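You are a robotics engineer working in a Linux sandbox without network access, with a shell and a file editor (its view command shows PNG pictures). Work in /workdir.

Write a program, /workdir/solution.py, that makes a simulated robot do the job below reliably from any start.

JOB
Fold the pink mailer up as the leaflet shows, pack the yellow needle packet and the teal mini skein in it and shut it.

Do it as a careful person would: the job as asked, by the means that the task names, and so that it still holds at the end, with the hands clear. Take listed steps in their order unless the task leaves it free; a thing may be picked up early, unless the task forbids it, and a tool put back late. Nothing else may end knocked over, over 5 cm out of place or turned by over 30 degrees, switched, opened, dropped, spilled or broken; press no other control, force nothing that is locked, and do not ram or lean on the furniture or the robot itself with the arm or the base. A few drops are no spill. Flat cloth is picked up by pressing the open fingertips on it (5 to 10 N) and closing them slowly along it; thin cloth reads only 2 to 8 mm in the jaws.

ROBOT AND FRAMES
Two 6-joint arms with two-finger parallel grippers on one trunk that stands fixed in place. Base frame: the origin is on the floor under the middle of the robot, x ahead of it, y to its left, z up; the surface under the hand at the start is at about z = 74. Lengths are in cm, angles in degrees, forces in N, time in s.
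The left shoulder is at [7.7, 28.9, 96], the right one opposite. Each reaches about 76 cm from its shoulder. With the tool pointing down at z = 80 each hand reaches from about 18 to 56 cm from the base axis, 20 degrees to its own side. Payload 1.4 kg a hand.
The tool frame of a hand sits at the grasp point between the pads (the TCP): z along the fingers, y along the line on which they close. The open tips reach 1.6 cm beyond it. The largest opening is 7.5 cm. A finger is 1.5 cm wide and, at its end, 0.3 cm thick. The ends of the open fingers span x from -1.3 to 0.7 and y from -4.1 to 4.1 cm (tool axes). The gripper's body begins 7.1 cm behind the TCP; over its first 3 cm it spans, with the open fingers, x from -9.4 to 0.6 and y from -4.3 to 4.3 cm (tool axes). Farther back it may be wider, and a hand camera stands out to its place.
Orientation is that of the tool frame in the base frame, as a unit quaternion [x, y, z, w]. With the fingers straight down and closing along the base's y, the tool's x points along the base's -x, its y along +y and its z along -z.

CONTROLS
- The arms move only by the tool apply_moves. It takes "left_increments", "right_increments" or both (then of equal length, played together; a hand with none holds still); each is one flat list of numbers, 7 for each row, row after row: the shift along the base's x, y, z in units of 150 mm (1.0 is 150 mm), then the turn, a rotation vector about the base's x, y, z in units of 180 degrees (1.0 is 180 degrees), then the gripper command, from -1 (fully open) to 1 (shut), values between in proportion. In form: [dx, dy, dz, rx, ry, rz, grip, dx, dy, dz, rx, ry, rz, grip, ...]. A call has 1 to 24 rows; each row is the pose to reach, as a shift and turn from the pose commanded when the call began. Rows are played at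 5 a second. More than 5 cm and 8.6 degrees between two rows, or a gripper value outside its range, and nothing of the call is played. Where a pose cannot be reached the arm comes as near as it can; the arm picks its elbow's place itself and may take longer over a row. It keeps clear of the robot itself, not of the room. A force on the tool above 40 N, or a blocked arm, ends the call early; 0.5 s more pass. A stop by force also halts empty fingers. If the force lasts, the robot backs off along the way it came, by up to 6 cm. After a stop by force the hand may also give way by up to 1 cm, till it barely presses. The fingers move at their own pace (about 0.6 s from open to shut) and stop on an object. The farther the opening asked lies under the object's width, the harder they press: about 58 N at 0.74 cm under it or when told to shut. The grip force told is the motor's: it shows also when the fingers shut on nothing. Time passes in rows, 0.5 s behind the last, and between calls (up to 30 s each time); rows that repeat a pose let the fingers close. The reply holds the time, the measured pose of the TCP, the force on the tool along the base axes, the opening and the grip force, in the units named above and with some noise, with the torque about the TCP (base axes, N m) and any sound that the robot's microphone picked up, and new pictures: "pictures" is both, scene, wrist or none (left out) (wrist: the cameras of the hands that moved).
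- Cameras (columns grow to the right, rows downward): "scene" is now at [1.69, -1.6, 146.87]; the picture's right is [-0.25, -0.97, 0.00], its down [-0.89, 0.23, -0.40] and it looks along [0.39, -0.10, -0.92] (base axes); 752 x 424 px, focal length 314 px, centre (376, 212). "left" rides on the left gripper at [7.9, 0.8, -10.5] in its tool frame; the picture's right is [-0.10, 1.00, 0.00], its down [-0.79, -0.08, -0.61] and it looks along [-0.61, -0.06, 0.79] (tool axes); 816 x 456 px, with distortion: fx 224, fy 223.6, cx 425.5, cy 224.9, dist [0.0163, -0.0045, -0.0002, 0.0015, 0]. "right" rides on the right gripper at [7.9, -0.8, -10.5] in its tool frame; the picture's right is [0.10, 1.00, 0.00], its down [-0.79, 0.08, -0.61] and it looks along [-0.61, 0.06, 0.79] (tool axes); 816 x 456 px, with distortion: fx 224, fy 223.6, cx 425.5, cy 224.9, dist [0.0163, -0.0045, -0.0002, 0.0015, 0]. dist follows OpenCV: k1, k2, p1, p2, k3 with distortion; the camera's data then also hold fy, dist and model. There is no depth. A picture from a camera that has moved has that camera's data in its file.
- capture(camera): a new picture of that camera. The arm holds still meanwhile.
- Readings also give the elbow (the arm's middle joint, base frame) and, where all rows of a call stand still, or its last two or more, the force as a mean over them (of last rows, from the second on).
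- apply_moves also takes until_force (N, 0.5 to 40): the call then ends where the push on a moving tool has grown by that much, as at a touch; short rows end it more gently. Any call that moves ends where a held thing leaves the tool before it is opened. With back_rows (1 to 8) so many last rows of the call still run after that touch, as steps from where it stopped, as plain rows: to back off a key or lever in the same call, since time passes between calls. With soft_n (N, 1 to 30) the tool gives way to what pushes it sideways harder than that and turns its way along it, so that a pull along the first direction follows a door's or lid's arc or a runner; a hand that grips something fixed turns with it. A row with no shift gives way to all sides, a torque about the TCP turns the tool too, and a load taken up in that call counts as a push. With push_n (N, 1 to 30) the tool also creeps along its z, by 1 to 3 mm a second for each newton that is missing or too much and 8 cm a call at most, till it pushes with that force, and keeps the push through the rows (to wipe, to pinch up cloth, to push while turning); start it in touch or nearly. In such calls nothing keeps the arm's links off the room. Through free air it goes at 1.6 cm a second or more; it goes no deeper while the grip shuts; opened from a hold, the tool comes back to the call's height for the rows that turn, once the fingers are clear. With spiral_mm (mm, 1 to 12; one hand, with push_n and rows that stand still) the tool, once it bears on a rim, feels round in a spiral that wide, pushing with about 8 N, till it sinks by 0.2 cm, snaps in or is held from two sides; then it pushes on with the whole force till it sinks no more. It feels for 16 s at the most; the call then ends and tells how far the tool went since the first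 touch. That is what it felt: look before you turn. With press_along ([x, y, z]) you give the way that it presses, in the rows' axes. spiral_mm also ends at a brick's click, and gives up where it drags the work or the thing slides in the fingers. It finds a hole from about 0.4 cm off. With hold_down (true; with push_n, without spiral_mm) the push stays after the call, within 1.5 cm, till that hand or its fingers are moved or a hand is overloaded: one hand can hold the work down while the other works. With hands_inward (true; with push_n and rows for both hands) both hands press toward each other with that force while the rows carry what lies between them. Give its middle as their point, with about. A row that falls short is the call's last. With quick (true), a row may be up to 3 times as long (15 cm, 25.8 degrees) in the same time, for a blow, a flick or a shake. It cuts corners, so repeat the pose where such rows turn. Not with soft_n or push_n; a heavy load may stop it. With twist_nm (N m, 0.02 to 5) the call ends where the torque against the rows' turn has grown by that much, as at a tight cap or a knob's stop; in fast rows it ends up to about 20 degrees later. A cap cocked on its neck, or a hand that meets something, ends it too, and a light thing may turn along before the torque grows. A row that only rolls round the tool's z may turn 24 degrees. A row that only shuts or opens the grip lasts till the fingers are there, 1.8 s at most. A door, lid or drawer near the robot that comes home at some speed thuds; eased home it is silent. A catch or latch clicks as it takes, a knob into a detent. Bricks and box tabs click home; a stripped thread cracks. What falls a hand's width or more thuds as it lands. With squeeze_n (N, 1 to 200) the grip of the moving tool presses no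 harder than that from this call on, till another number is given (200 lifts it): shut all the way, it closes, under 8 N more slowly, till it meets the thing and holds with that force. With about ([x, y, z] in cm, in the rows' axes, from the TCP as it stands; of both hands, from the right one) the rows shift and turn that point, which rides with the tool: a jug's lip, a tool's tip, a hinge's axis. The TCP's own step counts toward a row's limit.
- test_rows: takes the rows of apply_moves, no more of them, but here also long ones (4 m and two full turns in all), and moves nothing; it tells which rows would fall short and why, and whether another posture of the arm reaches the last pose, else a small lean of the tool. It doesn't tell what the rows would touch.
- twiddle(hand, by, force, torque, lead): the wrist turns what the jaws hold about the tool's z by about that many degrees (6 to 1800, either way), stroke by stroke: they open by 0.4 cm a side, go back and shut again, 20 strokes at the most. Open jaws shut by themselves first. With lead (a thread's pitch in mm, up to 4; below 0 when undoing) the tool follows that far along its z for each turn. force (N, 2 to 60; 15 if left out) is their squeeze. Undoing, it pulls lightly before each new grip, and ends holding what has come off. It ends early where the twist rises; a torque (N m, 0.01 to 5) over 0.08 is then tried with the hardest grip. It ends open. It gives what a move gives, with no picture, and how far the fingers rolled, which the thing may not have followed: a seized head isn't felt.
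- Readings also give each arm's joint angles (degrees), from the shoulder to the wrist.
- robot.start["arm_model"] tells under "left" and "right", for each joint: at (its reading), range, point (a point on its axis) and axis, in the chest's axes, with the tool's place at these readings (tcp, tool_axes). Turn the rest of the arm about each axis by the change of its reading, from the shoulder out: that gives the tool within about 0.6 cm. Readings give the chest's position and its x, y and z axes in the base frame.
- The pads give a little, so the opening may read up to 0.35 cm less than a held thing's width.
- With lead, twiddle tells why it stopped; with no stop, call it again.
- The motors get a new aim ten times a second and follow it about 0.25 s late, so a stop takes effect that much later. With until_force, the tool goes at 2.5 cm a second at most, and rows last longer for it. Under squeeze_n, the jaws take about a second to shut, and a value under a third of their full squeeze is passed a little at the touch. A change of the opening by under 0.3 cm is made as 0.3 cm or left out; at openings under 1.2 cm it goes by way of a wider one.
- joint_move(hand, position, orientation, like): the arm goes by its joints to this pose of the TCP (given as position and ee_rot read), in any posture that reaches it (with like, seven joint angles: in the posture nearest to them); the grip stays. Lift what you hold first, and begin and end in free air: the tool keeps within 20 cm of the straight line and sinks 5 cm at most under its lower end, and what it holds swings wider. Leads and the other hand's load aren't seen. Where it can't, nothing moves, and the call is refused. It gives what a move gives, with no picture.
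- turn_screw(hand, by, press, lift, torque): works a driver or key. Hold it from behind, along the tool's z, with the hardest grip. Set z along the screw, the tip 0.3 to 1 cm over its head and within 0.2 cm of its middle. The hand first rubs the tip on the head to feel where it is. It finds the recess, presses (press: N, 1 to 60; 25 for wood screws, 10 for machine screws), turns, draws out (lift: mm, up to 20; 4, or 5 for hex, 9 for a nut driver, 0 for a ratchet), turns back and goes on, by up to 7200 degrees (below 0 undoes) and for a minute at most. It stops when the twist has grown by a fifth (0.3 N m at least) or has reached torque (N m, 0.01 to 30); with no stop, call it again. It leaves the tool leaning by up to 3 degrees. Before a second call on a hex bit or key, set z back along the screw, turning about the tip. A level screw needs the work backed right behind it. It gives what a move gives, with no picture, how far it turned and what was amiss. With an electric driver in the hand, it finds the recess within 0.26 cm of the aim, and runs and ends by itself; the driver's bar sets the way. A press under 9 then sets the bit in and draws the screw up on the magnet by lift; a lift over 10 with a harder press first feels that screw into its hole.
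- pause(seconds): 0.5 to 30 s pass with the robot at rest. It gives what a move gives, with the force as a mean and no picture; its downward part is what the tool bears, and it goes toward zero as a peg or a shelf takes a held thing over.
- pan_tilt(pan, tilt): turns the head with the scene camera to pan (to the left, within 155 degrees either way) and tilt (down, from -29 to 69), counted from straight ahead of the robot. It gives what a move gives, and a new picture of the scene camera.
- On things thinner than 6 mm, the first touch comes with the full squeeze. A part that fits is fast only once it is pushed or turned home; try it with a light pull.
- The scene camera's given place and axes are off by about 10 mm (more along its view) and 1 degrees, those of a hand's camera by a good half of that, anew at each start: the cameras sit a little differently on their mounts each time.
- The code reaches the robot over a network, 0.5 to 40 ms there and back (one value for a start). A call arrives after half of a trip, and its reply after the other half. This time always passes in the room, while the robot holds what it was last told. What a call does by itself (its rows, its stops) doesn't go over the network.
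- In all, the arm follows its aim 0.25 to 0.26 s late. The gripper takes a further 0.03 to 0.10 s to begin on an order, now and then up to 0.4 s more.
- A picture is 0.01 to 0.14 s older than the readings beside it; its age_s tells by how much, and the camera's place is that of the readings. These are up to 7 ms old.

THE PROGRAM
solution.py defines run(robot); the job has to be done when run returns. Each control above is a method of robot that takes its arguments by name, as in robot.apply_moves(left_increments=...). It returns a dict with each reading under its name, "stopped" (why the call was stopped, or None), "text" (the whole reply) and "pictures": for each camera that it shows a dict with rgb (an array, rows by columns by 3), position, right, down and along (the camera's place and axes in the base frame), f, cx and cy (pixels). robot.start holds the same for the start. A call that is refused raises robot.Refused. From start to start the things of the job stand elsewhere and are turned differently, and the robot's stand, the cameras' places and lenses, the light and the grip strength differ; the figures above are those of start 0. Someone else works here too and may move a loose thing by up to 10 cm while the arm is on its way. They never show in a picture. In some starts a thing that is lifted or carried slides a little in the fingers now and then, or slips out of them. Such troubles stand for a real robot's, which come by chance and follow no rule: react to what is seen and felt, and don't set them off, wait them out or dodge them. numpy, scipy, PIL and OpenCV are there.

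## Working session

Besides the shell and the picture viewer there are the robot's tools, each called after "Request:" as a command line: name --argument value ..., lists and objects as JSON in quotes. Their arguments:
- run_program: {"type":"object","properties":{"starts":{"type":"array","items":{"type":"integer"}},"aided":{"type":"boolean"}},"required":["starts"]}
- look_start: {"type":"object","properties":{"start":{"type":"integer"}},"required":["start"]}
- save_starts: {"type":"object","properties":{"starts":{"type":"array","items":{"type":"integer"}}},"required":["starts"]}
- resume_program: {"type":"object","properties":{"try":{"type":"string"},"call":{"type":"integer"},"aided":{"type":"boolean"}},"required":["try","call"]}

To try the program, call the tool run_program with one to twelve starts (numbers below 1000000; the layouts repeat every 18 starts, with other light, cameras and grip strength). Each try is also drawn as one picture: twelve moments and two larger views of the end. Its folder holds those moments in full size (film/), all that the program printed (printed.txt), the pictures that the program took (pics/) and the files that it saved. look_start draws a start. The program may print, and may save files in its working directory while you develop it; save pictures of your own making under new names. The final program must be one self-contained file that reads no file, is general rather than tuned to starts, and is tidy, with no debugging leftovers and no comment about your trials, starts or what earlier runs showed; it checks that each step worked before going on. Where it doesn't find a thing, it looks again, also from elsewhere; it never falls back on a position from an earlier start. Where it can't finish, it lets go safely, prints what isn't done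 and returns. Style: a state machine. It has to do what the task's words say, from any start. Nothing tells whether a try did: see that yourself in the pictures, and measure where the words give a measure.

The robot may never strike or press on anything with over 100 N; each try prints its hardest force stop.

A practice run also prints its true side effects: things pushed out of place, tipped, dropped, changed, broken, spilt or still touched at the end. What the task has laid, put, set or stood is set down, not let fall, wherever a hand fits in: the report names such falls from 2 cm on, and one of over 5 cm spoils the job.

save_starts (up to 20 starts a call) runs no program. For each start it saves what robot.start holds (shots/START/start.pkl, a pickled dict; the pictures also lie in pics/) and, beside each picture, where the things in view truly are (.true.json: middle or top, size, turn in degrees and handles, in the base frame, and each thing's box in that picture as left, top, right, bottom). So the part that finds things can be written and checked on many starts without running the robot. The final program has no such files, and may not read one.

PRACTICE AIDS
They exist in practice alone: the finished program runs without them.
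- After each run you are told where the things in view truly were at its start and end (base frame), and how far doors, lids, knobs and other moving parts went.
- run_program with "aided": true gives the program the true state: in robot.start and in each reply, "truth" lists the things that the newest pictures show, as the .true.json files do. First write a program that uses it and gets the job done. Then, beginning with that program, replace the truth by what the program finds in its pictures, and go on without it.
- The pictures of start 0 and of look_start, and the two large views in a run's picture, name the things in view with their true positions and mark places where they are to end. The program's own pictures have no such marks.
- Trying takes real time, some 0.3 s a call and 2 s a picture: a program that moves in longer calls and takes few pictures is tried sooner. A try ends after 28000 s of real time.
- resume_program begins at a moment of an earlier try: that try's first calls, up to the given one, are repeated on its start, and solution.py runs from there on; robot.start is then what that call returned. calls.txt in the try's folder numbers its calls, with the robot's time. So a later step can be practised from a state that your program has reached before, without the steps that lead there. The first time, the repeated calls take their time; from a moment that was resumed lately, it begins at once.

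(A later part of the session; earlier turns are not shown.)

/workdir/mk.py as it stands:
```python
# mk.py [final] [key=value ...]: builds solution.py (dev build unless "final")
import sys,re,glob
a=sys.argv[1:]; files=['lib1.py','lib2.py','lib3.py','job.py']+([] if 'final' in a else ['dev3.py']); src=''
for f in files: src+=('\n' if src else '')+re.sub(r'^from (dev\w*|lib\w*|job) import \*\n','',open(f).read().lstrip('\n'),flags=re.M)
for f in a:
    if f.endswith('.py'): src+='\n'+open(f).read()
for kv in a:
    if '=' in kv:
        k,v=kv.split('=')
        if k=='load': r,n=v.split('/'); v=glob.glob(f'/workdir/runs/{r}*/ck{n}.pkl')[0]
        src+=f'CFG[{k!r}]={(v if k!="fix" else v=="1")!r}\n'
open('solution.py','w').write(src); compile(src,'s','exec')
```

```bash
cd /workdir && sed -n '/^class Rig/,$p' lib3.py
```

```text
class Rig:
    """The robot, driven in true poses: readings and commands pass through the belief's calibration."""

    def __init__(self, robot):
        self.robot, self.reading, self.belief = robot, robot.start, Belief()
        self.arms, self.gains, self.swaying = {side: Arm(side, robot.start) for side in SIGN}, {}, False

    def call(self, control, **arguments):
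        try:
            reply = getattr(self.robot, control)(**arguments)
        except self.robot.Refused as refusal:
            raise Trouble(str(refusal)) from refusal
        if 'left_position' in reply:
            self.reading = reply
        self.swaying = control in ('apply_moves', 'joint_move')
        return reply

    def view(self, camera):
        if self.swaying:
            self.wait(1.5)
        picture = self.call('capture', camera=camera)['pictures'][camera]
        if camera not in self.gains:
            self.gains[camera] = white_balance(picture['rgb'])
        return View(camera, picture, self.reading, self.gains[camera])

    def wait(self, seconds):
        self.call('pause', seconds=seconds)

    def joints_read(self, side):
        q = inverse(side, *read_pose(self.reading, side))
        return np.delete(self.reading[side + '_joint angles'], 2) if q is None else q

    def joints_for(self, side, pose):
        q = inverse(side, pose.p - self.belief.x[Belief.SHIFT[side]], pose.R)
        return None if q is None else q - self.belief.x[Belief.OFFSETS[side]]

    def pose_at(self, side, q):
        p, R = forward(side, q + self.belief.x[Belief.OFFSETS[side]])
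        return Pose(p + self.belief.x[Belief.SHIFT[side]], R)

    def pose(self, side):
        return self.pose_at(side, self.joints_read(side))

    def on(self, side, point, R, width=None, force=(0, 0, 0), tip=TIP):
        """The pose that puts a hand's tip on a point of the mailer frame; for the left hand all is mirrored."""
        origin, frame = self.belief.frame()
        frame, mirror = frame * [-SIGN[side], 1, 1], np.array([1, -SIGN[side], 1])
        return Pose(origin + frame @ (point - R @ tip), frame @ R * mirror, width, frame @ force, tip * mirror)

    def joints_near(self, side, pose):
        """Joint angles for the pose, leant about its tip as little as it takes to stay in reach and off the stand."""
        axes = unit(np.cross(pose.p - [6, 30 * SIGN[side], 0], [0, 0, 1])), np.array([0, 1., 0])
        for lean, axis in itertools.product(np.arange(0, 16, .5), axes):
            R = spin(lean * axis) @ pose.R
            q = self.joints_for(side, Pose(pose.p + (pose.R - R) @ pose.tip, R))
            if q is not None and q[2] > 32 and clears_stand(side, q):
                return q
        raise Trouble(f'the {side} arm cannot reach {np.round(pose.p)}')

    def increments(self, side, rows):
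        p, R = self.arms[side].sent
        rows = [(*(row.p - p) / 15, *between(R, row.R) / 180, np.clip(1 - row.width / 3.75, -1, 1)) for row in rows]
        return {side + '_increments': np.ravel(rows).tolist()}

    def command(self, side, pose):
        """The pose to send so that the arm gets to this true pose in spite of friction, and exerts its force."""
        arm, q = self.arms[side], self.joints_near(side, pose)
        if pose.force[2] > -8:
            arm.lead = np.clip(arm.lead + 8 * (q - arm.joints), -FRICTION, FRICTION)
        arm.joints, arm.aim = q, pose
        p, R, points, axes = chain(side, q)
        torque = np.cross(axes, p + R @ pose.tip - points) @ pose.force / 100
        q = q + arm.lead + np.degrees(torque / STIFFNESS)
        return forward(side, np.clip(q, JOINT_LOW + .5, JOINT_HIGH - .5))

    def move(self, step=3., squeeze=None, carrying=False, **paths):
        """Plays the hands' lists of poses together, at so many cm a row."""
        paths = {side: path if isinstance(path, list) else [path] for side, path in paths.items()}
        rows = []
        for k in range(max(map(len, paths.values()))):
            legs, count = {}, 1
            for side, path in paths.items():
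                start, goal = self.arms[side].aim, path[min(k, len(path) - 1)]
                goal = Pose(goal.p, goal.R, start.width if goal.width is None else goal.width, goal.force, goal.tip)
                legs[side] = start, goal
                count = max(count, np.linalg.norm(goal.p - start.p) / step, abs(goal.width - start.width) / (2 * step),
                            np.linalg.norm(goal.force - start.force) / min(3., 6. * step),
                            np.linalg.norm(between(start.R, goal.R)) / min(7., 6. * step),
                            abs(self.joints_near(side, goal) - self.arms[side].joints)[2] / (3.3 * step))
            count = int(np.ceil(count - 1e-6))
            for j in range(1, count + 1):
                poses = {side: start.toward(goal, j / count) for side, (start, goal) in legs.items()}
                rows.append({side: Pose(*self.command(side, pose), pose.width) for side, pose in poses.items()})
        self.play(rows, squeeze, carrying)

    def short_rows(self, rows, gently):
        """The rows, with more between them where a step would be too long."""
        last, short = {side: Pose(*self.arms[side].sent, row.width) for side, row in rows[0].items()}, []
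        for row in rows:
            shift, angle = (.25, 1.2) if gently and not short else (4.8, 8.4)
            count = int(max(max(np.linalg.norm(row[s].p - last[s].p) / shift,
                                np.linalg.norm(between(last[s].R, row[s].R)) / angle) for s in row)) + 1
            short += [{s: last[s].toward(row[s], j / count) for s in row} for j in range(1, count + 1)]
            last = row
        return short

    def play(self, rows, squeeze, carrying):
        """Sends the rows. Card that slides out from between the fingers ends a call, but not the move."""
        stops, stopped = 0, None
        while rows:
            rows, arguments = self.short_rows(rows, bool(stopped)), {'squeeze_n': squeeze} if squeeze else {}
            batch, rows = rows[:24], rows[24:]
            for side in batch[0]:
                arguments.update(self.increments(side, [row[side] for row in batch]))
            reply = self.call('apply_moves', **arguments)
            stopped = reply['stopped'] or ''.join(re.findall('.*out of reach.*', reply['text']))
            for side, row in batch[-1].items():
                self.arms[side].sent = row.p, row.R
            if stopped:
                for arm in self.arms.values():
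                    arm.in_step = False
                stops, slid, number = stops + 1, 'left the tool' in stopped, re.search(r'row (\d+)', stopped)
                if carrying or not slid or stops > 8:
                    for side in SIGN:
                        self.forget_command(side)
                    raise Trouble(stopped)
                holding = {side: Pose(*arm.sent, arm.aim.width) for side, arm in self.arms.items()}
                rows = [{**holding, **row} for row in batch[int(number[1]) - 1 if number else 0:] + rows]
                for side, arm in self.arms.items():
                    arm.sent = read_pose(self.reading, side)

    def forget_command(self, side):
        """Takes up the arm where it stands, after a move that ended early."""
        arm, width = self.arms[side], self.arms[side].aim.width
        arm.sent, arm.joints, arm.aim = read_pose(self.reading, side), self.joints_read(side), self.pose(side)
        arm.lead, arm.aim.width = np.zeros(6), width

    def get_in_step(self, side):
        """After a stop the robot's own command is not known exactly: tells it anew, in free air."""
        arm = self.arms[side]
        if not arm.in_step:
            p, R = arm.sent
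            self.call('joint_move', hand=side, position=p.tolist(), orientation=Rot.from_matrix(R).as_quat().tolist(),
                      like=list(self.reading[side + '_joint angles']))
            arm.in_step = True

    def miss(self, side):
        now, aim = self.pose(side), self.arms[side].aim
        return now.p + now.R @ TIP - aim.p - aim.R @ TIP
```

```bash
cd /workdir; python3 mk.py final && diff solution.py old/v149/solution.py; mkdir -p old/v151 && cp lib1.py lib2.py lib3.py job.py dev3.py solution.py old/v151/; grep -n "truth\|pickle\|open(" solution.py
```

```text
211c211
< ITEMS = {'packet': np.array([8.5, 2.4, 1.7]), 'skein': np.array([8.4, 3.3, 3.3])}
---
> ITEMS = {'skein': np.array([8.4, 3.3, 3.3]), 'packet': np.array([8.5, 2.4, 1.7])}
1807:    def reopen(self):
```

Request:
run_program --starts '[129,130,131,132,133,134,135,136,137,138]'

```text
start 129: the program ran to its end; ended at 1046 s after 488 calls; force stops 0; side effects: none; picture: runs/151_start129/film.png
truly, at the start (base frame, cm): pink mailer middle [33.8, 5.9, 74.1], turned -65.0 degrees; yellow needle packet middle [36.6, -28.6, 74.8], turned 156.0 degrees; pink mailer inside top [34.2, 6.1, 74.3], turned -65.0 degrees; teal mini skein middle [24.3, 29.6, 75.7], turned 22.0 degrees; pink mailer left back ear middle [36.9, 20.2, 74.1], turned to 0.0 degrees (shut 90.0, open 0.0); pink mailer left outer wall middle [28.5, 17.2, 74.1], turned to -0.0 degrees (shut 90.0, open 0.0); pink mailer left wall top middle [27.0, 20.4, 74.1], turned to 0.0 degrees (shut 90.0, open 0.0); pink mailer right front ear middle [30.7, -8.4, 74.1], turned to -0.0 degrees (shut 90.0, open 0.0); pink mailer left inner wall middle [25.5, 23.5, 74.1], turned to 0.0 degrees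 (shut 90.0, open 0.0); pink mailer back wall middle [42.0, 9.7, 74.1], turned to -0.0 degrees (shut 90.0, open 0.0); pink mailer left lid wing middle [45.6, 23.1, 74.1], turned to 0.0 degrees (shut 90.0, open 0.0); pink mailer right wall top middle [40.6, -8.6, 74.1], turned to 0.0 degrees (shut 90.0, open 0.0); pink mailer right outer wall middle [39.1, -5.4, 74.1], turned to -0.0 degrees (shut 90.0, open 0.0); pink mailer right inner wall middle [42.0, -11.7, 74.1], turned to 0.0 degrees (shut 90.0, open 0.0); pink mailer left front ear middle [20.8, 12.6, 74.1], turned to -0.0 degrees (shut 90.0, open 0.0); pink mailer lid middle [50.0, 13.5, 74.1], turned to -0.0 degrees (shut 90.0, open 0.0)
truly, at the end (base frame, cm): pink mailer right wall top middle [36.9, -8.4, 80.5], turned to 88.4 degrees (shut 90.0, open 0.0); pink mailer left wall top middle [37.6, 9.7, 80.5], turned to 90.4 degrees (shut 90.0, open 0.0); pink mailer right outer wall middle [36.9, -8.7, 77.3], turned to 89.6 degrees (shut 90.0, open 0.0); pink mailer left outer wall middle [37.6, 10.0, 77.3], turned to 89.6 degrees (shut 90.0, open 0.0); pink mailer right inner wall middle [36.9, -8.0, 77.4], turned to 90.9 degrees (shut 90.0, open 0.0); pink mailer right lid wing middle [37.0, -7.4, 77.9], turned to 94.2 degrees (shut 90.0, open 0.0); pink mailer left inner wall middle [37.5, 9.3, 77.3], turned to 89.0 degrees (shut 90.0, open 0.0); pink mailer left lid wing middle [37.6, 8.7, 77.9], turned to 92.9 degrees (shut 90.0, open 0.0); pink mailer lid middle [37.3, 0.7, 80.2], turned to 91.3 degrees (shut 90.0, open 0.0); pink mailer front wall middle [31.3, 0.9, 77.3], turned to 89.4 degrees (shut 90.0, open 0.0); pink mailer tuck flap middle [31.6, 0.9, 77.2], turned to 88.3 degrees (shut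 90.0, open 0.0); pink mailer back wall middle [43.1, 0.4, 77.3], turned to 91.0 degrees (shut 90.0, open 0.0)
truly, parts that move: pink mailer left back ear turns from 90 (shut) to 0 (open) degrees: 0 at the start, -1.1 to 139.5 on the way, 89.5 at the end; pink mailer left outer wall turns from 90 (shut) to 0 (open) degrees: -0 at the start, -0.3 to 90.4 on the way, 89.6 at the end; pink mailer left wall top turns from 90 (shut) to 0 (open) degrees: 0 at the start, -1.8 to 98.6 on the way, 90.4 at the end; pink mailer right front ear turns from 90 (shut) to 0 (open) degrees: -0 at the start, -9.5 to 144 on the way, 89.5 at the end; pink mailer left inner wall turns from 90 (shut) to 0 (open) degrees: 0 at the start, -0.1 to 108.7 on the way, 89 at the end; pink mailer back wall turns from 90 (shut) to 0 (open) degrees: -0 at the start, -0.1 to 141.4 on the way, 91 at the end; pink mailer left lid wing turns from 90 (shut) to 0 (open) degrees: 0 at the start, 0 to 172 on the way, 92.9 at the end; pink mailer right wall top turns from 90 (shut) to 0 (open) degrees: 0 at the start, -2.1 to 90.4 on the way, 88.4 at the end
Done: the mailer is folded, packed and shut.

start 130: the program ran to its end; ended at 1027 s after 483 calls; force stops 0; side effects: none; picture: runs/151_start130/film.png
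truly, at the start (base frame, cm): pink mailer middle [29.6, 8.3, 74.1], turned -76.0 degrees; yellow needle packet middle [27.3, -31.0, 74.8], turned -89.0 degrees; pink mailer inside top [30.0, 8.4, 74.3], turned -76.0 degrees; teal mini skein middle [34.8, 32.9, 75.7], turned 11.0 degrees; pink mailer right front ear middle [23.7, -5.0, 74.1], turned to -0.0 degrees (shut 90.0, open 0.0); pink mailer right outer wall middle [32.6, -3.8, 74.1], turned to -0.0 degrees (shut 90.0, open 0.0); pink mailer right wall top middle [33.4, -7.2, 74.1], turned to 0.0 degrees (shut 90.0, open 0.0); pink mailer right inner wall middle [34.2, -10.5, 74.1], turned to 0.0 degrees (shut 90.0, open 0.0); pink mailer left back ear middle [35.5, 21.7, 74.1], turned to 0.0 degrees (shut 90.0, open 0.0); pink mailer front wall middle [20.8, 6.2, 74.1], turned to 0.0 degrees (shut 90.0, open 0.0); pink mailer left wall top middle [25.8, 23.9, 74.1], turned to 0.0 degrees (shut 90.0, open 0.0); pink mailer left inner wall middle [25.0, 27.2, 74.1], turned to 0.0 degrees (shut 90.0, open 0.0); pink mailer left outer wall middle [26.7, 20.5, 74.1], turned to -0.0 degrees (shut 90.0, open 0.0); pink mailer right back ear middle [41.0, -0.8, 74.1], turned to 0.0 degrees (shut 90.0, open 0.0); pink mailer left lid wing middle [44.6, 22.8, 74.1], turned to 0.0 degrees (shut 90.0, open 0.0); pink mailer back wall middle [38.4, 10.5, 74.1], turned to -0.0 degrees (shut 90.0, open 0.0)
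truly, at the end (base frame, cm): pink mailer right wall top middle [36.4, -8.9, 80.5], turned to 89.1 degrees (shut 90.0, open 0.0); pink mailer left wall top middle [37.1, 9.1, 80.5], turned to 90.0 degrees (shut 90.0, open 0.0); pink mailer right outer wall middle [36.4, -9.2, 77.3], turned to 89.6 degrees (shut 90.0, open 0.0); pink mailer right inner wall middle [36.4, -8.5, 77.4], turned to 90.2 degrees (shut 90.0, open 0.0); pink mailer right lid wing middle [36.5, -7.9, 77.9], turned to 94.9 degrees (shut 90.0, open 0.0); pink mailer left outer wall middle [37.1, 9.5, 77.3], turned to 89.6 degrees (shut 90.0, open 0.0); pink mailer left inner wall middle [37.1, 8.7, 77.4], turned to 89.3 degrees (shut 90.0, open 0.0); pink mailer left lid wing middle [37.1, 8.2, 77.9], turned to 92.8 degrees (shut 90.0, open 0.0); pink mailer lid middle [36.8, 0.1, 80.2], turned to 91.5 degrees (shut 90.0, open 0.0); pink mailer front wall middle [30.8, 0.3, 77.3], turned to 89.4 degrees (shut 90.0, open 0.0); pink mailer tuck flap middle [31.1, 0.3, 77.2], turned to 88.1 degrees (shut 90.0, open 0.0); pink mailer back wall middle [42.6, -0.1, 77.3], turned to 90.8 degrees (shut 90.0, open 0.0); mailer leaflet middle [71.7, 3.7, 87.3], turned -100.0 degrees
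truly, parts that move: pink mailer right front ear turns from 90 (shut) to 0 (open) degrees: -0 at the start, -8.5 to 144.4 on the way, 89.5 at the end; pink mailer right outer wall turns from 90 (shut) to 0 (open) degrees: -0 at the start, -0.2 to 90.8 on the way, 89.6 at the end; pink mailer right wall top turns from 90 (shut) to 0 (open) degrees: 0 at the start, -0.8 to 90.4 on the way, 89.1 at the end; pink mailer right inner wall turns from 90 (shut) to 0 (open) degrees: 0 at the start, 0 to 112.9 on the way, 90.2 at the end; pink mailer left back ear turns from 90 (shut) to 0 (open) degrees: 0 at the start, -1.1 to 139.5 on the way, 89.5 at the end; pink mailer front wall turns from 90 (shut) to 0 (open) degrees: 0 at the start, 0 to 138.9 on the way, 89.4 at the end; pink mailer left wall top turns from 90 (shut) to 0 (open) degrees: 0 at the start, -1.1 to 98.2 on the way, 90 at the end; pink mailer left inner wall turns from 90 (shut) to 0 (open) degrees: 0 at the start, 0 to 108.3 on the way, 89.3 at the end
Done: the mailer is folded, packed and shut.

start 131: the program ran to its end; ended at 1048 s after 495 calls; force stops 0; side effects: none; picture: runs/151_start131/film.png
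truly, at the start (base frame, cm): pink mailer middle [42.8, 6.5, 74.1], turned -79.0 degrees; yellow needle packet middle [42.2, -33.4, 74.8], turned -81.0 degrees; pink mailer inside top [43.2, 6.6, 74.3], turned -79.0 degrees; teal mini skein middle [39.0, 33.6, 75.7], turned -26.0 degrees; pink mailer left front ear middle [31.9, 16.2, 74.1], turned to -0.0 degrees (shut 90.0, open 0.0); pink mailer right front ear middle [36.2, -6.6, 74.1], turned to -0.0 degrees (shut 90.0, open 0.0); pink mailer left wall top middle [39.8, 22.2, 74.1], turned to 0.0 degrees (shut 90.0, open 0.0); pink mailer left inner wall middle [39.2, 25.6, 74.1], turned to 0.0 degrees (shut 90.0, open 0.0); pink mailer left outer wall middle [40.5, 18.8, 74.1], turned to -0.0 degrees (shut 90.0, open 0.0); pink mailer right wall top middle [45.8, -9.2, 74.1], turned to 0.0 degrees (shut 90.0, open 0.0); pink mailer right outer wall middle [45.2, -5.8, 74.1], turned to -0.0 degrees (shut 90.0, open 0.0); pink mailer right inner wall middle [46.5, -12.6, 74.1], turned to 0.0 degrees (shut 90.0, open 0.0); pink mailer front wall middle [34.0, 4.8, 74.1], turned to 0.0 degrees (shut 90.0, open 0.0); pink mailer left back ear middle [49.4, 19.6, 74.1], turned to 0.0 degrees (shut 90.0, open 0.0); pink mailer right back ear middle [53.8, -3.3, 74.1], turned to 0.0 degrees (shut 90.0, open 0.0); pink mailer back wall middle [51.7, 8.2, 74.1], turned to -0.0 degrees (shut 90.0, open 0.0)
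truly, at the end (base frame, cm): pink mailer right wall top middle [36.9, -9.0, 80.5], turned to 89.5 degrees (shut 90.0, open 0.0); pink mailer left wall top middle [37.4, 9.1, 80.4], turned to 90.6 degrees (shut 90.0, open 0.0); pink mailer right outer wall middle [36.9, -9.3, 77.3], turned to 89.6 degrees (shut 90.0, open 0.0); pink mailer right inner wall middle [36.9, -8.6, 77.4], turned to 89.8 degrees (shut 90.0, open 0.0); pink mailer right lid wing middle [37.0, -8.0, 77.9], turned to 94.3 degrees (shut 90.0, open 0.0); pink mailer left outer wall middle [37.4, 9.4, 77.3], turned to 89.6 degrees (shut 90.0, open 0.0); pink mailer left inner wall middle [37.3, 8.7, 77.3], turned to 88.8 degrees (shut 90.0, open 0.0); pink mailer left lid wing middle [37.4, 8.1, 77.9], turned to 92.8 degrees (shut 90.0, open 0.0); pink mailer lid middle [37.2, 0.0, 80.2], turned to 91.4 degrees (shut 90.0, open 0.0); pink mailer front wall middle [31.2, 0.2, 77.3], turned to 89.4 degrees (shut 90.0, open 0.0); pink mailer tuck flap middle [31.5, 0.2, 77.2], turned to 88.1 degrees (shut 90.0, open 0.0); pink mailer back wall middle [43.0, -0.1, 77.3], turned to 90.9 degrees (shut 90.0, open 0.0)
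truly, parts that move: pink mailer left front ear turns from 90 (shut) to 0 (open) degrees: -0 at the start, -17.4 to 143.1 on the way, 89.5 at the end; pink mailer right front ear turns from 90 (shut) to 0 (open) degrees: -0 at the start, -17.4 to 144.1 on the way, 89.5 at the end; pink mailer left wall top turns from 90 (shut) to 0 (open) degrees: 0 at the start, -0.8 to 98.2 on the way, 90.6 at the end; pink mailer left inner wall turns from 90 (shut) to 0 (open) degrees: 0 at the start, 0 to 107.3 on the way, 88.8 at the end; pink mailer left outer wall turns from 90 (shut) to 0 (open) degrees: -0 at the start, -0.2 to 90.4 on the way, 89.6 at the end; pink mailer right wall top turns from 90 (shut) to 0 (open) degrees: 0 at the start, -1.5 to 91.2 on the way, 89.5 at the end; pink mailer right outer wall turns from 90 (shut) to 0 (open) degrees: -0 at the start, -0.2 to 90.3 on the way, 89.6 at the end; pink mailer right inner wall turns from 90 (shut) to 0 (open) degrees: 0 at the start, 0 to 109.9 on the way, 89.8 at the end
park packet was cut short: the packet is no longer where it was
Done: the mailer is folded, packed and shut.

start 132: the program ran to its end; ended at 1000 s after 475 calls; force stops 0; side effects: none; picture: runs/151_start132/film.png
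truly, at the start (base frame, cm): pink mailer middle [42.3, -0.2, 74.1], turned -72.0 degrees; yellow needle packet middle [32.3, -41.0, 74.8], turned -42.0 degrees; pink mailer inside top [42.7, -0.1, 74.3], turned -72.0 degrees; teal mini skein middle [47.6, 26.1, 75.7], turned -33.0 degrees; pink mailer front wall middle [33.8, -3.0, 74.1], turned to 0.0 degrees (shut 90.0, open 0.0); pink mailer right front ear middle [37.4, -14.0, 74.1], turned to -0.0 degrees (shut 90.0, open 0.0); pink mailer left front ear middle [30.3, 8.1, 74.1], turned to -0.0 degrees (shut 90.0, open 0.0); pink mailer right outer wall middle [46.2, -12.1, 74.1], turned to -0.0 degrees (shut 90.0, open 0.0); pink mailer right wall top middle [47.3, -15.4, 74.1], turned to 0.0 degrees (shut 90.0, open 0.0); pink mailer left inner wall middle [36.4, 18.3, 74.1], turned to 0.0 degrees (shut 90.0, open 0.0); pink mailer right inner wall middle [48.3, -18.7, 74.1], turned to 0.0 degrees (shut 90.0, open 0.0); pink mailer left outer wall middle [38.5, 11.7, 74.1], turned to -0.0 degrees (shut 90.0, open 0.0); pink mailer left wall top middle [37.4, 15.0, 74.1], turned to 0.0 degrees (shut 90.0, open 0.0); pink mailer back wall middle [51.0, 2.6, 74.1], turned to -0.0 degrees (shut 90.0, open 0.0); pink mailer right back ear middle [54.4, -8.5, 74.1], turned to 0.0 degrees (shut 90.0, open 0.0); pink mailer left back ear middle [47.3, 13.6, 74.1], turned to 0.0 degrees (shut 90.0, open 0.0)
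truly, at the end (base frame, cm): pink mailer right wall top middle [36.1, -8.3, 80.5], turned to 88.9 degrees (shut 90.0, open 0.0); pink mailer left wall top middle [37.3, 9.7, 80.4], turned to 90.9 degrees (shut 90.0, open 0.0); pink mailer right outer wall middle [36.1, -8.7, 77.3], turned to 89.6 degrees (shut 90.0, open 0.0); pink mailer right inner wall middle [36.1, -8.0, 77.4], turned to 90.5 degrees (shut 90.0, open 0.0); pink mailer right lid wing middle [36.3, -7.4, 77.9], turned to 94.1 degrees (shut 90.0, open 0.0); pink mailer left outer wall middle [37.3, 10.0, 77.3], turned to 89.6 degrees (shut 90.0, open 0.0); pink mailer left inner wall middle [37.3, 9.3, 77.3], turned to 88.4 degrees (shut 90.0, open 0.0); pink mailer left lid wing middle [37.3, 8.7, 77.9], turned to 93.7 degrees (shut 90.0, open 0.0); pink mailer lid middle [36.8, 0.7, 80.2], turned to 91.5 degrees (shut 90.0, open 0.0); pink mailer front wall middle [30.8, 1.1, 77.3], turned to 89.4 degrees (shut 90.0, open 0.0); pink mailer tuck flap middle [31.1, 1.0, 77.2], turned to 88.1 degrees (shut 90.0, open 0.0); pink mailer back wall middle [42.6, 0.3, 77.3], turned to 90.8 degrees (shut 90.0, open 0.0)
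truly, parts that move: pink mailer front wall turns from 90 (shut) to 0 (open) degrees: 0 at the start, 0 to 143.2 on the way, 89.4 at the end; pink mailer right front ear turns from 90 (shut) to 0 (open) degrees: -0 at the start, -19 to 142.7 on the way, 89.5 at the end; pink mailer left front ear turns from 90 (shut) to 0 (open) degrees: -0 at the start, -19 to 144 on the way, 89.5 at the end; pink mailer right outer wall turns from 90 (shut) to 0 (open) degrees: -0 at the start, -0.2 to 90.5 on the way, 89.6 at the end; pink mailer right wall top turns from 90 (shut) to 0 (open) degrees: 0 at the start, -1.1 to 90.6 on the way, 88.9 at the end; pink mailer left inner wall turns from 90 (shut) to 0 (open) degrees: 0 at the start, -0.1 to 108.7 on the way, 88.4 at the end; pink mailer right inner wall turns from 90 (shut) to 0 (open) degrees: 0 at the start, 0 to 111.5 on the way, 90.5 at the end; pink mailer left outer wall turns from 90 (shut) to 0 (open) degrees: -0 at the start, -0.2 to 90 on the way, 89.6 at the end
Done: the mailer is folded, packed and shut.

start 133: the program ran to its end; ended at 1095 s after 530 calls; force stops 0; side effects: none; picture: runs/151_start133/film.png
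truly, at the start (base frame, cm): pink mailer middle [40.5, -11.2, 74.1], turned -17.0 degrees; yellow needle packet middle [40.0, -31.7, 74.8], turned 141.0 degrees; pink mailer inside top [40.6, -10.8, 74.3], turned -17.0 degrees; teal mini skein middle [43.9, 28.1, 75.7], turned 6.0 degrees; pink mailer tuck flap middle [48.0, 14.2, 74.1], turned to -0.0 degrees (shut 90.0, open 0.0); pink mailer front wall middle [37.9, -19.8, 74.1], turned to 0.0 degrees (shut 90.0, open 0.0); pink mailer left lid wing middle [35.5, 9.1, 74.1], turned to 0.0 degrees (shut 90.0, open 0.0); pink mailer right front ear middle [49.1, -23.1, 74.1], turned to -0.0 degrees (shut 90.0, open 0.0); pink mailer left front ear middle [26.8, -16.4, 74.1], turned to -0.0 degrees (shut 90.0, open 0.0)
truly, at the end (base frame, cm): pink mailer right wall top middle [37.0, -8.8, 80.5], turned to 88.7 degrees (shut 90.0, open 0.0); pink mailer left wall top middle [37.6, 9.2, 80.5], turned to 90.0 degrees (shut 90.0, open 0.0); pink mailer right outer wall middle [37.0, -9.1, 77.3], turned to 89.6 degrees (shut 90.0, open 0.0); pink mailer right inner wall middle [37.1, -8.4, 77.4], turned to 90.7 degrees (shut 90.0, open 0.0); pink mailer right lid wing middle [37.2, -7.8, 77.9], turned to 94.9 degrees (shut 90.0, open 0.0); pink mailer left outer wall middle [37.6, 9.6, 77.3], turned to 89.6 degrees (shut 90.0, open 0.0); pink mailer left lid wing middle [37.6, 8.3, 77.9], turned to 92.0 degrees (shut 90.0, open 0.0); pink mailer left inner wall middle [37.5, 8.9, 77.4], turned to 89.3 degrees (shut 90.0, open 0.0); pink mailer lid middle [37.4, 0.2, 80.2], turned to 91.5 degrees (shut 90.0, open 0.0); pink mailer front wall middle [31.4, 0.4, 77.3], turned to 89.4 degrees (shut 90.0, open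 0.0); pink mailer tuck flap middle [31.7, 0.4, 77.2], turned to 88.1 degrees (shut 90.0, open 0.0); pink mailer back wall middle [43.2, 0.1, 77.3], turned to 90.8 degrees (shut 90.0, open 0.0)
truly, parts that move: pink mailer tuck flap turns from 90 (shut) to 0 (open) degrees: -0 at the start, -5 to 116.6 on the way, 88.1 at the end; pink mailer front wall turns from 90 (shut) to 0 (open) degrees: 0 at the start, 0 to 140.8 on the way, 89.4 at the end; pink mailer left lid wing turns from 90 (shut) to 0 (open) degrees: 0 at the start, 0 to 157.4 on the way, 92 at the end; pink mailer right front ear turns from 90 (shut) to 0 (open) degrees: -0 at the start, -12.3 to 144 on the way, 89.5 at the end; pink mailer left front ear turns from 90 (shut) to 0 (open) degrees: -0 at the start, -12.3 to 141.7 on the way, 89.5 at the end; pink mailer left outer wall turns from 90 (shut) to 0 (open) degrees: -0 at the start, -0.2 to 90 on the way, 89.6 at the end; pink mailer left wall top turns from 90 (shut) to 0 (open) degrees: 0 at the start, -1.1 to 98.3 on the way, 90 at the end; pink mailer left inner wall turns from 90 (shut) to 0 (open) degrees: 0 at the start, 0 to 111.8 on the way, 89.3 at the end
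Done: the mailer is folded, packed and shut.

start 134: the program ran to its end; ended at 1058 s after 503 calls; force stops 0; side effects: none; picture: runs/151_start134/film.png
truly, at the start (base frame, cm): pink mailer middle [37.1, -2.2, 74.1], turned -121.0 degrees; yellow needle packet middle [47.2, -37.4, 74.8], turned 99.0 degrees; pink mailer inside top [37.4, -2.5, 74.3], turned -121.0 degrees; teal mini skein middle [35.7, 25.6, 75.7], turned -24.0 degrees; pink mailer left front ear middle [35.5, 12.3, 74.1], turned to -0.0 degrees (shut 90.0, open 0.0); pink mailer front wall middle [29.3, 2.4, 74.1], turned to 0.0 degrees (shut 90.0, open 0.0); pink mailer left outer wall middle [43.6, 8.4, 74.1], turned to -0.0 degrees (shut 90.0, open 0.0); pink mailer left wall top middle [45.4, 11.4, 74.1], turned to 0.0 degrees (shut 90.0, open 0.0); pink mailer left inner wall middle [47.1, 14.3, 74.1], turned to 0.0 degrees (shut 90.0, open 0.0); pink mailer right outer wall middle [30.6, -12.9, 74.1], turned to -0.0 degrees (shut 90.0, open 0.0); pink mailer right wall top middle [28.7, -15.9, 74.1], turned to 0.0 degrees (shut 90.0, open 0.0); pink mailer right front ear middle [23.4, -7.5, 74.1], turned to -0.0 degrees (shut 90.0, open 0.0); pink mailer left back ear middle [50.7, 3.0, 74.1], turned to 0.0 degrees (shut 90.0, open 0.0); pink mailer right inner wall middle [27.0, -18.8, 74.1], turned to 0.0 degrees (shut 90.0, open 0.0); pink mailer back wall middle [44.8, -7.0, 74.1], turned to -0.0 degrees (shut 90.0, open 0.0); pink mailer right back ear middle [38.6, -16.8, 74.1], turned to 0.0 degrees (shut 90.0, open 0.0)
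truly, at the end (base frame, cm): pink mailer right wall top middle [36.7, -7.4, 80.5], turned to 89.1 degrees (shut 90.0, open 0.0); pink mailer left wall top middle [39.1, 10.5, 80.4], turned to 90.9 degrees (shut 90.0, open 0.0); pink mailer right outer wall middle [36.6, -7.7, 77.3], turned to 89.6 degrees (shut 90.0, open 0.0); pink mailer right inner wall middle [36.7, -7.0, 77.4], turned to 90.3 degrees (shut 90.0, open 0.0); pink mailer right lid wing middle [36.9, -6.4, 77.9], turned to 94.8 degrees (shut 90.0, open 0.0); pink mailer left outer wall middle [39.1, 10.8, 77.3], turned to 89.6 degrees (shut 90.0, open 0.0); pink mailer left inner wall middle [39.0, 10.1, 77.3], turned to 88.4 degrees (shut 90.0, open 0.0); pink mailer left lid wing middle [39.0, 9.5, 77.9], turned to 93.5 degrees (shut 90.0, open 0.0); pink mailer lid middle [37.9, 1.5, 80.2], turned to 91.5 degrees (shut 90.0, open 0.0); pink mailer front wall middle [32.0, 2.3, 77.3], turned to 89.4 degrees (shut 90.0, open 0.0); pink mailer tuck flap middle [32.3, 2.3, 77.2], turned to 88.1 degrees (shut 90.0, open 0.0); pink mailer back wall middle [43.7, 0.8, 77.3], turned to 90.8 degrees (shut 90.0, open 0.0)
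truly, parts that move: pink mailer left front ear turns from 90 (shut) to 0 (open) degrees: -0 at the start, -13 to 143 on the way, 89.5 at the end; pink mailer front wall turns from 90 (shut) to 0 (open) degrees: 0 at the start, 0 to 141.1 on the way, 89.4 at the end; pink mailer left outer wall turns from 90 (shut) to 0 (open) degrees: -0 at the start, -0.2 to 90.3 on the way, 89.6 at the end; pink mailer left wall top turns from 90 (shut) to 0 (open) degrees: 0 at the start, -1.3 to 98.4 on the way, 90.9 at the end; pink mailer left inner wall turns from 90 (shut) to 0 (open) degrees: 0 at the start, 0 to 108.9 on the way, 88.4 at the end; pink mailer right outer wall turns from 90 (shut) to 0 (open) degrees: -0 at the start, -0.2 to 90.3 on the way, 89.6 at the end; pink mailer right wall top turns from 90 (shut) to 0 (open) degrees: 0 at the start, -1.2 to 90.6 on the way, 89.1 at the end; pink mailer right front ear turns from 90 (shut) to 0 (open) degrees: -0 at the start, -13 to 142.5 on the way, 89.5 at the end
Done: the mailer is folded, packed and shut.

start 135: the program ran to its end; ended at 1066 s after 508 calls; force stops 0; side effects: none; picture: runs/151_start135/film.png
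truly, at the start (base frame, cm): pink mailer middle [40.9, 14.4, 74.1], turned -106.0 degrees; yellow needle packet middle [25.2, -20.4, 74.8], turned -150.0 degrees; pink mailer inside top [41.3, 14.3, 74.3], turned -106.0 degrees; teal mini skein middle [53.7, 39.8, 75.7], turned -22.0 degrees; pink mailer right front ear middle [29.1, 5.8, 74.1], turned to -0.0 degrees (shut 90.0, open 0.0); pink mailer right inner wall middle [35.4, -4.2, 74.1], turned to 0.0 degrees (shut 90.0, open 0.0); pink mailer right wall top middle [36.4, -0.9, 74.1], turned to 0.0 degrees (shut 90.0, open 0.0); pink mailer right outer wall middle [37.4, 2.4, 74.1], turned to -0.0 degrees (shut 90.0, open 0.0); pink mailer front wall middle [32.2, 17.0, 74.1], turned to 0.0 degrees (shut 90.0, open 0.0); pink mailer right back ear middle [46.2, 0.8, 74.1], turned to 0.0 degrees (shut 90.0, open 0.0); pink mailer back wall middle [49.6, 11.9, 74.1], turned to -0.0 degrees (shut 90.0, open 0.0); pink mailer right lid wing middle [55.2, -0.8, 74.1], turned to 0.0 degrees (shut 90.0, open 0.0); pink mailer left front ear middle [35.6, 28.1, 74.1], turned to -0.0 degrees (shut 90.0, open 0.0); pink mailer left outer wall middle [44.4, 26.4, 74.1], turned to -0.0 degrees (shut 90.0, open 0.0); pink mailer lid middle [58.1, 9.4, 74.1], turned to -0.0 degrees (shut 90.0, open 0.0); pink mailer left inner wall middle [46.4, 33.0, 74.1], turned to 0.0 degrees (shut 90.0, open 0.0)
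truly, at the end (base frame, cm): pink mailer right wall top middle [38.2, -8.4, 80.5], turned to 89.6 degrees (shut 90.0, open 0.0); pink mailer left wall top middle [38.2, 9.6, 80.5], turned to 90.1 degrees (shut 90.0, open 0.0); pink mailer right outer wall middle [38.2, -8.8, 77.3], turned to 89.6 degrees (shut 90.0, open 0.0); pink mailer left outer wall middle [38.2, 9.9, 77.3], turned to 89.6 degrees (shut 90.0, open 0.0); pink mailer right inner wall middle [38.2, -8.0, 77.4], turned to 89.8 degrees (shut 90.0, open 0.0); pink mailer right lid wing middle [38.3, -7.4, 77.9], turned to 93.9 degrees (shut 90.0, open 0.0); pink mailer left inner wall middle [38.2, 9.2, 77.3], turned to 89.2 degrees (shut 90.0, open 0.0); pink mailer left lid wing middle [38.3, 8.6, 77.9], turned to 95.3 degrees (shut 90.0, open 0.0); pink mailer lid middle [38.2, 0.6, 80.2], turned to 91.4 degrees (shut 90.0, open 0.0); pink mailer front wall middle [32.2, 0.6, 77.3], turned to 89.4 degrees (shut 90.0, open 0.0); pink mailer tuck flap middle [32.6, 0.6, 77.2], turned to 88.1 degrees (shut 90.0, open 0.0); pink mailer back wall middle [44.0, 0.6, 77.3], turned to 90.9 degrees (shut 90.0, open 0.0)
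truly, parts that move: pink mailer right front ear turns from 90 (shut) to 0 (open) degrees: -0 at the start, -13.8 to 144 on the way, 89.5 at the end; pink mailer right inner wall turns from 90 (shut) to 0 (open) degrees: 0 at the start, -0.1 to 111.7 on the way, 89.8 at the end; pink mailer right wall top turns from 90 (shut) to 0 (open) degrees: 0 at the start, -1.2 to 90.9 on the way, 89.6 at the end; pink mailer right outer wall turns from 90 (shut) to 0 (open) degrees: -0 at the start, -0.2 to 90.9 on the way, 89.6 at the end; pink mailer front wall turns from 90 (shut) to 0 (open) degrees: 0 at the start, 0 to 141.5 on the way, 89.4 at the end; pink mailer right back ear turns from 90 (shut) to 0 (open) degrees: 0 at the start, -9.1 to 139.8 on the way, 89.5 at the end; pink mailer back wall turns from 90 (shut) to 0 (open) degrees: -0 at the start, -0.1 to 141.3 on the way, 90.9 at the end; pink mailer right lid wing turns from 90 (shut) to 0 (open) degrees: 0 at the start, 0 to 157.3 on the way, 93.9 at the end
shut was cut short: flap and lid do not follow the fingers
Done: the mailer is folded, packed and shut.

start 136: the program ran to its end; ended at 1091 s after 519 calls; force stops 0; side effects: none; picture: runs/151_start136/film.png
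truly, at the start (base frame, cm): pink mailer middle [44.5, 8.6, 74.1], turned -55.0 degrees; yellow needle packet middle [67.4, -16.7, 74.8], turned 169.0 degrees; pink mailer inside top [44.9, 8.8, 74.3], turned -55.0 degrees; teal mini skein middle [62.2, 34.1, 75.7], turned -27.0 degrees; pink mailer left inner wall middle [33.3, 24.4, 74.1], turned to 0.0 degrees (shut 90.0, open 0.0); pink mailer left wall top middle [35.3, 21.6, 74.1], turned to 0.0 degrees (shut 90.0, open 0.0); pink mailer left back ear middle [45.0, 23.2, 74.1], turned to 0.0 degrees (shut 90.0, open 0.0); pink mailer left lid wing middle [53.1, 27.6, 74.1], turned to 0.0 degrees (shut 90.0, open 0.0); pink mailer left outer wall middle [37.3, 18.8, 74.1], turned to -0.0 degrees (shut 90.0, open 0.0)
truly, at the end (base frame, cm): pink mailer right wall top middle [36.4, -9.2, 80.5], turned to 89.4 degrees (shut 90.0, open 0.0); pink mailer left wall top middle [37.7, 8.8, 80.5], turned to 90.0 degrees (shut 90.0, open 0.0); pink mailer right outer wall middle [36.4, -9.5, 77.3], turned to 89.6 degrees (shut 90.0, open 0.0); pink mailer right inner wall middle [36.5, -8.8, 77.4], turned to 90.0 degrees (shut 90.0, open 0.0); pink mailer right lid wing middle [36.6, -8.3, 77.9], turned to 92.2 degrees (shut 90.0, open 0.0); pink mailer left outer wall middle [37.8, 9.1, 77.3], turned to 89.6 degrees (shut 90.0, open 0.0); pink mailer left lid wing middle [37.7, 7.9, 77.9], turned to 92.5 degrees (shut 90.0, open 0.0); pink mailer left inner wall middle [37.7, 8.4, 77.4], turned to 89.4 degrees (shut 90.0, open 0.0); pink mailer lid middle [37.1, -0.2, 80.2], turned to 91.2 degrees (shut 90.0, open 0.0); pink mailer front wall middle [31.2, 0.2, 77.3], turned to 89.3 degrees (shut 90.0,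 open 0.0); pink mailer tuck flap middle [31.5, 0.2, 77.2], turned to 88.4 degrees (shut 90.0, open 0.0); pink mailer back wall middle [42.9, -0.6, 77.3], turned to 91.1 degrees (shut 90.0, open 0.0)
truly, parts that move: pink mailer left inner wall turns from 90 (shut) to 0 (open) degrees: 0 at the start, 0 to 110.7 on the way, 89.4 at the end; pink mailer left wall top turns from 90 (shut) to 0 (open) degrees: 0 at the start, -1.2 to 98.3 on the way, 90 at the end; pink mailer left back ear turns from 90 (shut) to 0 (open) degrees: 0 at the start, -1 to 139.1 on the way, 89.5 at the end; pink mailer left lid wing turns from 90 (shut) to 0 (open) degrees: 0 at the start, 0 to 160 on the way, 92.5 at the end; pink mailer left outer wall turns from 90 (shut) to 0 (open) degrees: -0 at the start, -0.2 to 90.3 on the way, 89.6 at the end; pink mailer left front ear turns from 90 (shut) to 0 (open) degrees: -0 at the start, -6 to 142.7 on the way, 89.5 at the end; pink mailer back wall turns from 90 (shut) to 0 (open) degrees: -0 at the start, -0.1 to 141.2 on the way, 91.1 at the end; pink mailer lid turns from 90 (shut) to 0 (open) degrees: -0 at the start, -26 to 91.2 on the way, 91.2 at the end
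pack packet was cut short: the packet is not in the jaws
Done: the mailer is folded, packed and shut.

start 137: the program ran to its end; ended at 1063 s after 514 calls; force stops 0; side effects: none; picture: runs/151_start137/film.png
truly, at the start (base frame, cm): pink mailer middle [45.9, 5.2, 74.1], turned -154.0 degrees; yellow needle packet middle [40.9, -27.5, 74.8], turned -150.0 degrees; pink mailer inside top [46.1, 4.8, 74.3], turned -154.0 degrees; teal mini skein middle [41.2, 26.1, 75.7], turned -36.0 degrees; pink mailer right inner wall middle [28.4, -3.2, 74.1], turned to 0.0 degrees (shut 90.0, open 0.0); pink mailer right back ear middle [39.3, -7.9, 74.1], turned to 0.0 degrees (shut 90.0, open 0.0); pink mailer right wall top middle [31.5, -1.7, 74.1], turned to 0.0 degrees (shut 90.0, open 0.0); pink mailer right outer wall middle [34.6, -0.2, 74.1], turned to -0.0 degrees (shut 90.0, open 0.0); pink mailer front wall middle [42.0, 13.3, 74.1], turned to 0.0 degrees (shut 90.0, open 0.0); pink mailer right front ear middle [31.5, 8.2, 74.1], turned to -0.0 degrees (shut 90.0, open 0.0); pink mailer right lid wing middle [44.2, -15.6, 74.1], turned to 0.0 degrees (shut 90.0, open 0.0); pink mailer left front ear middle [52.5, 18.3, 74.1], turned to -0.0 degrees (shut 90.0, open 0.0); pink mailer back wall middle [49.8, -3.0, 74.1], turned to -0.0 degrees (shut 90.0, open 0.0); pink mailer lid middle [53.6, -11.0, 74.1], turned to -0.0 degrees (shut 90.0, open 0.0); pink mailer left outer wall middle [57.2, 10.6, 74.1], turned to -0.0 degrees (shut 90.0, open 0.0); pink mailer tuck flap middle [57.3, -18.7, 74.1], turned to -0.0 degrees (shut 90.0, open 0.0)
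truly, at the end (base frame, cm): pink mailer right wall top middle [36.7, -8.0, 80.5], turned to 89.6 degrees (shut 90.0, open 0.0); pink mailer left wall top middle [37.4, 10.0, 80.5], turned to 90.2 degrees (shut 90.0, open 0.0); pink mailer right outer wall middle [36.7, -8.3, 77.3], turned to 89.6 degrees (shut 90.0, open 0.0); pink mailer right inner wall middle [36.7, -7.6, 77.4], turned to 89.8 degrees (shut 90.0, open 0.0); pink mailer right lid wing middle [36.8, -7.1, 77.9], turned to 92.8 degrees (shut 90.0, open 0.0); pink mailer left outer wall middle [37.4, 10.4, 77.3], turned to 89.6 degrees (shut 90.0, open 0.0); pink mailer left inner wall middle [37.4, 9.6, 77.3], turned to 89.1 degrees (shut 90.0, open 0.0); pink mailer left lid wing middle [37.5, 9.1, 77.9], turned to 92.4 degrees (shut 90.0, open 0.0); pink mailer lid middle [37.1, 1.0, 80.2], turned to 91.5 degrees (shut 90.0, open 0.0); pink mailer front wall middle [31.1, 1.2, 77.3], turned to 89.4 degrees (shut 90.0, open 0.0); pink mailer tuck flap middle [31.4, 1.2, 77.2], turned to 88.1 degrees (shut 90.0, open 0.0); pink mailer back wall middle [42.9, 0.8, 77.3], turned to 90.8 degrees (shut 90.0, open 0.0)
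truly, parts that move: pink mailer right inner wall turns from 90 (shut) to 0 (open) degrees: 0 at the start, 0 to 111.8 on the way, 89.8 at the end; pink mailer right back ear turns from 90 (shut) to 0 (open) degrees: 0 at the start, -9.9 to 138.2 on the way, 89.5 at the end; pink mailer right wall top turns from 90 (shut) to 0 (open) degrees: 0 at the start, -1 to 91.5 on the way, 89.6 at the end; pink mailer right outer wall turns from 90 (shut) to 0 (open) degrees: -0 at the start, -0.2 to 90.4 on the way, 89.6 at the end; pink mailer front wall turns from 90 (shut) to 0 (open) degrees: 0 at the start, 0 to 141.8 on the way, 89.4 at the end; pink mailer right front ear turns from 90 (shut) to 0 (open) degrees: -0 at the start, -14.5 to 144.1 on the way, 89.5 at the end; pink mailer right lid wing turns from 90 (shut) to 0 (open) degrees: 0 at the start, 0 to 160.8 on the way, 92.8 at the end; pink mailer left front ear turns from 90 (shut) to 0 (open) degrees: -0 at the start, -14.5 to 141.5 on the way, 89.5 at the end
Done: the mailer is folded, packed and shut.

start 138: the program ran to its end; ended at 1041 s after 496 calls; force stops 0; side effects: none; picture: runs/151_start138/film.png
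truly, at the start (base frame, cm): pink mailer middle [43.4, 0.4, 74.1], turned -160.0 degrees; yellow needle packet middle [46.4, -37.1, 74.8], turned 10.0 degrees; pink mailer inside top [43.6, 0.1, 74.3], turned -160.0 degrees; teal mini skein middle [50.6, 23.7, 75.7], turned 23.0 degrees; pink mailer front wall middle [40.4, 8.9, 74.1], turned to 0.0 degrees (shut 90.0, open 0.0); pink mailer right front ear middle [29.5, 4.9, 74.1], turned to -0.0 degrees (shut 90.0, open 0.0); pink mailer left front ear middle [51.3, 12.8, 74.1], turned to -0.0 degrees (shut 90.0, open 0.0); pink mailer right outer wall middle [31.7, -3.8, 74.1], turned to -0.0 degrees (shut 90.0, open 0.0); pink mailer left outer wall middle [55.2, 4.7, 74.1], turned to -0.0 degrees (shut 90.0, open 0.0); pink mailer right wall top middle [28.4, -5.0, 74.1], turned to -0.0 degrees (shut 90.0, open 0.0); pink mailer left wall top middle [58.5, 5.9, 74.1], turned to 0.0 degrees (shut 90.0, open 0.0); pink mailer right inner wall middle [25.2, -6.2, 74.1], turned to 0.0 degrees (shut 90.0, open 0.0); pink mailer back wall middle [46.5, -8.1, 74.1], turned to -0.0 degrees (shut 90.0, open 0.0); pink mailer left inner wall middle [61.7, 7.0, 74.1], turned to 0.0 degrees (shut 90.0, open 0.0); pink mailer right back ear middle [35.5, -11.9, 74.1], turned to 0.0 degrees (shut 90.0, open 0.0); pink mailer left back ear middle [57.4, -4.0, 74.1], turned to 0.0 degrees (shut 90.0, open 0.0)
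truly, at the end (base frame, cm): pink mailer right wall top middle [38.0, -8.3, 80.5], turned to 89.3 degrees (shut 90.0, open 0.0); pink mailer left wall top middle [37.9, 9.8, 80.5], turned to 90.1 degrees (shut 90.0, open 0.0); pink mailer right outer wall middle [38.0, -8.6, 77.3], turned to 89.6 degrees (shut 90.0, open 0.0); pink mailer left outer wall middle [37.9, 10.1, 77.3], turned to 89.6 degrees (shut 90.0, open 0.0); pink mailer right inner wall middle [38.0, -7.9, 77.4], turned to 90.0 degrees (shut 90.0, open 0.0); pink mailer right lid wing middle [38.1, -7.3, 77.9], turned to 94.1 degrees (shut 90.0, open 0.0); pink mailer left inner wall middle [37.9, 9.4, 77.4], turned to 89.3 degrees (shut 90.0, open 0.0); pink mailer left lid wing middle [38.0, 8.6, 77.9], turned to 97.1 degrees (shut 90.0, open 0.0); pink mailer lid middle [38.0, 0.7, 80.2], turned to 91.5 degrees (shut 90.0, open 0.0); pink mailer front wall middle [32.0, 0.7, 77.3], turned to 89.4 degrees (shut 90.0, open 0.0); pink mailer tuck flap middle [32.3, 0.7, 77.2], turned to 88.1 degrees (shut 90.0, open 0.0); pink mailer back wall middle [43.8, 0.7, 77.3], turned to 90.8 degrees (shut 90.0, open 0.0)
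truly, parts that move: pink mailer front wall turns from 90 (shut) to 0 (open) degrees: 0 at the start, 0 to 137.1 on the way, 89.4 at the end; pink mailer right front ear turns from 90 (shut) to 0 (open) degrees: -0 at the start, -4.8 to 140.6 on the way, 89.5 at the end; pink mailer left front ear turns from 90 (shut) to 0 (open) degrees: -0 at the start, -4.8 to 139.9 on the way, 89.5 at the end; pink mailer right outer wall turns from 90 (shut) to 0 (open) degrees: -0 at the start, -0.2 to 91.2 on the way, 89.6 at the end; pink mailer left outer wall turns from 90 (shut) to 0 (open) degrees: -0 at the start, -0.3 to 90 on the way, 89.6 at the end; pink mailer right wall top turns from 90 (shut) to 0 (open) degrees: -0 at the start, -1.2 to 91.2 on the way, 89.3 at the end; pink mailer left wall top turns from 90 (shut) to 0 (open) degrees: 0 at the start, -1.2 to 98.3 on the way, 90.1 at the end; pink mailer right inner wall turns from 90 (shut) to 0 (open) degrees: 0 at the start, 0 to 111.6 on the way, 90 at the end
Done: the mailer is folded, packed and shut.
```

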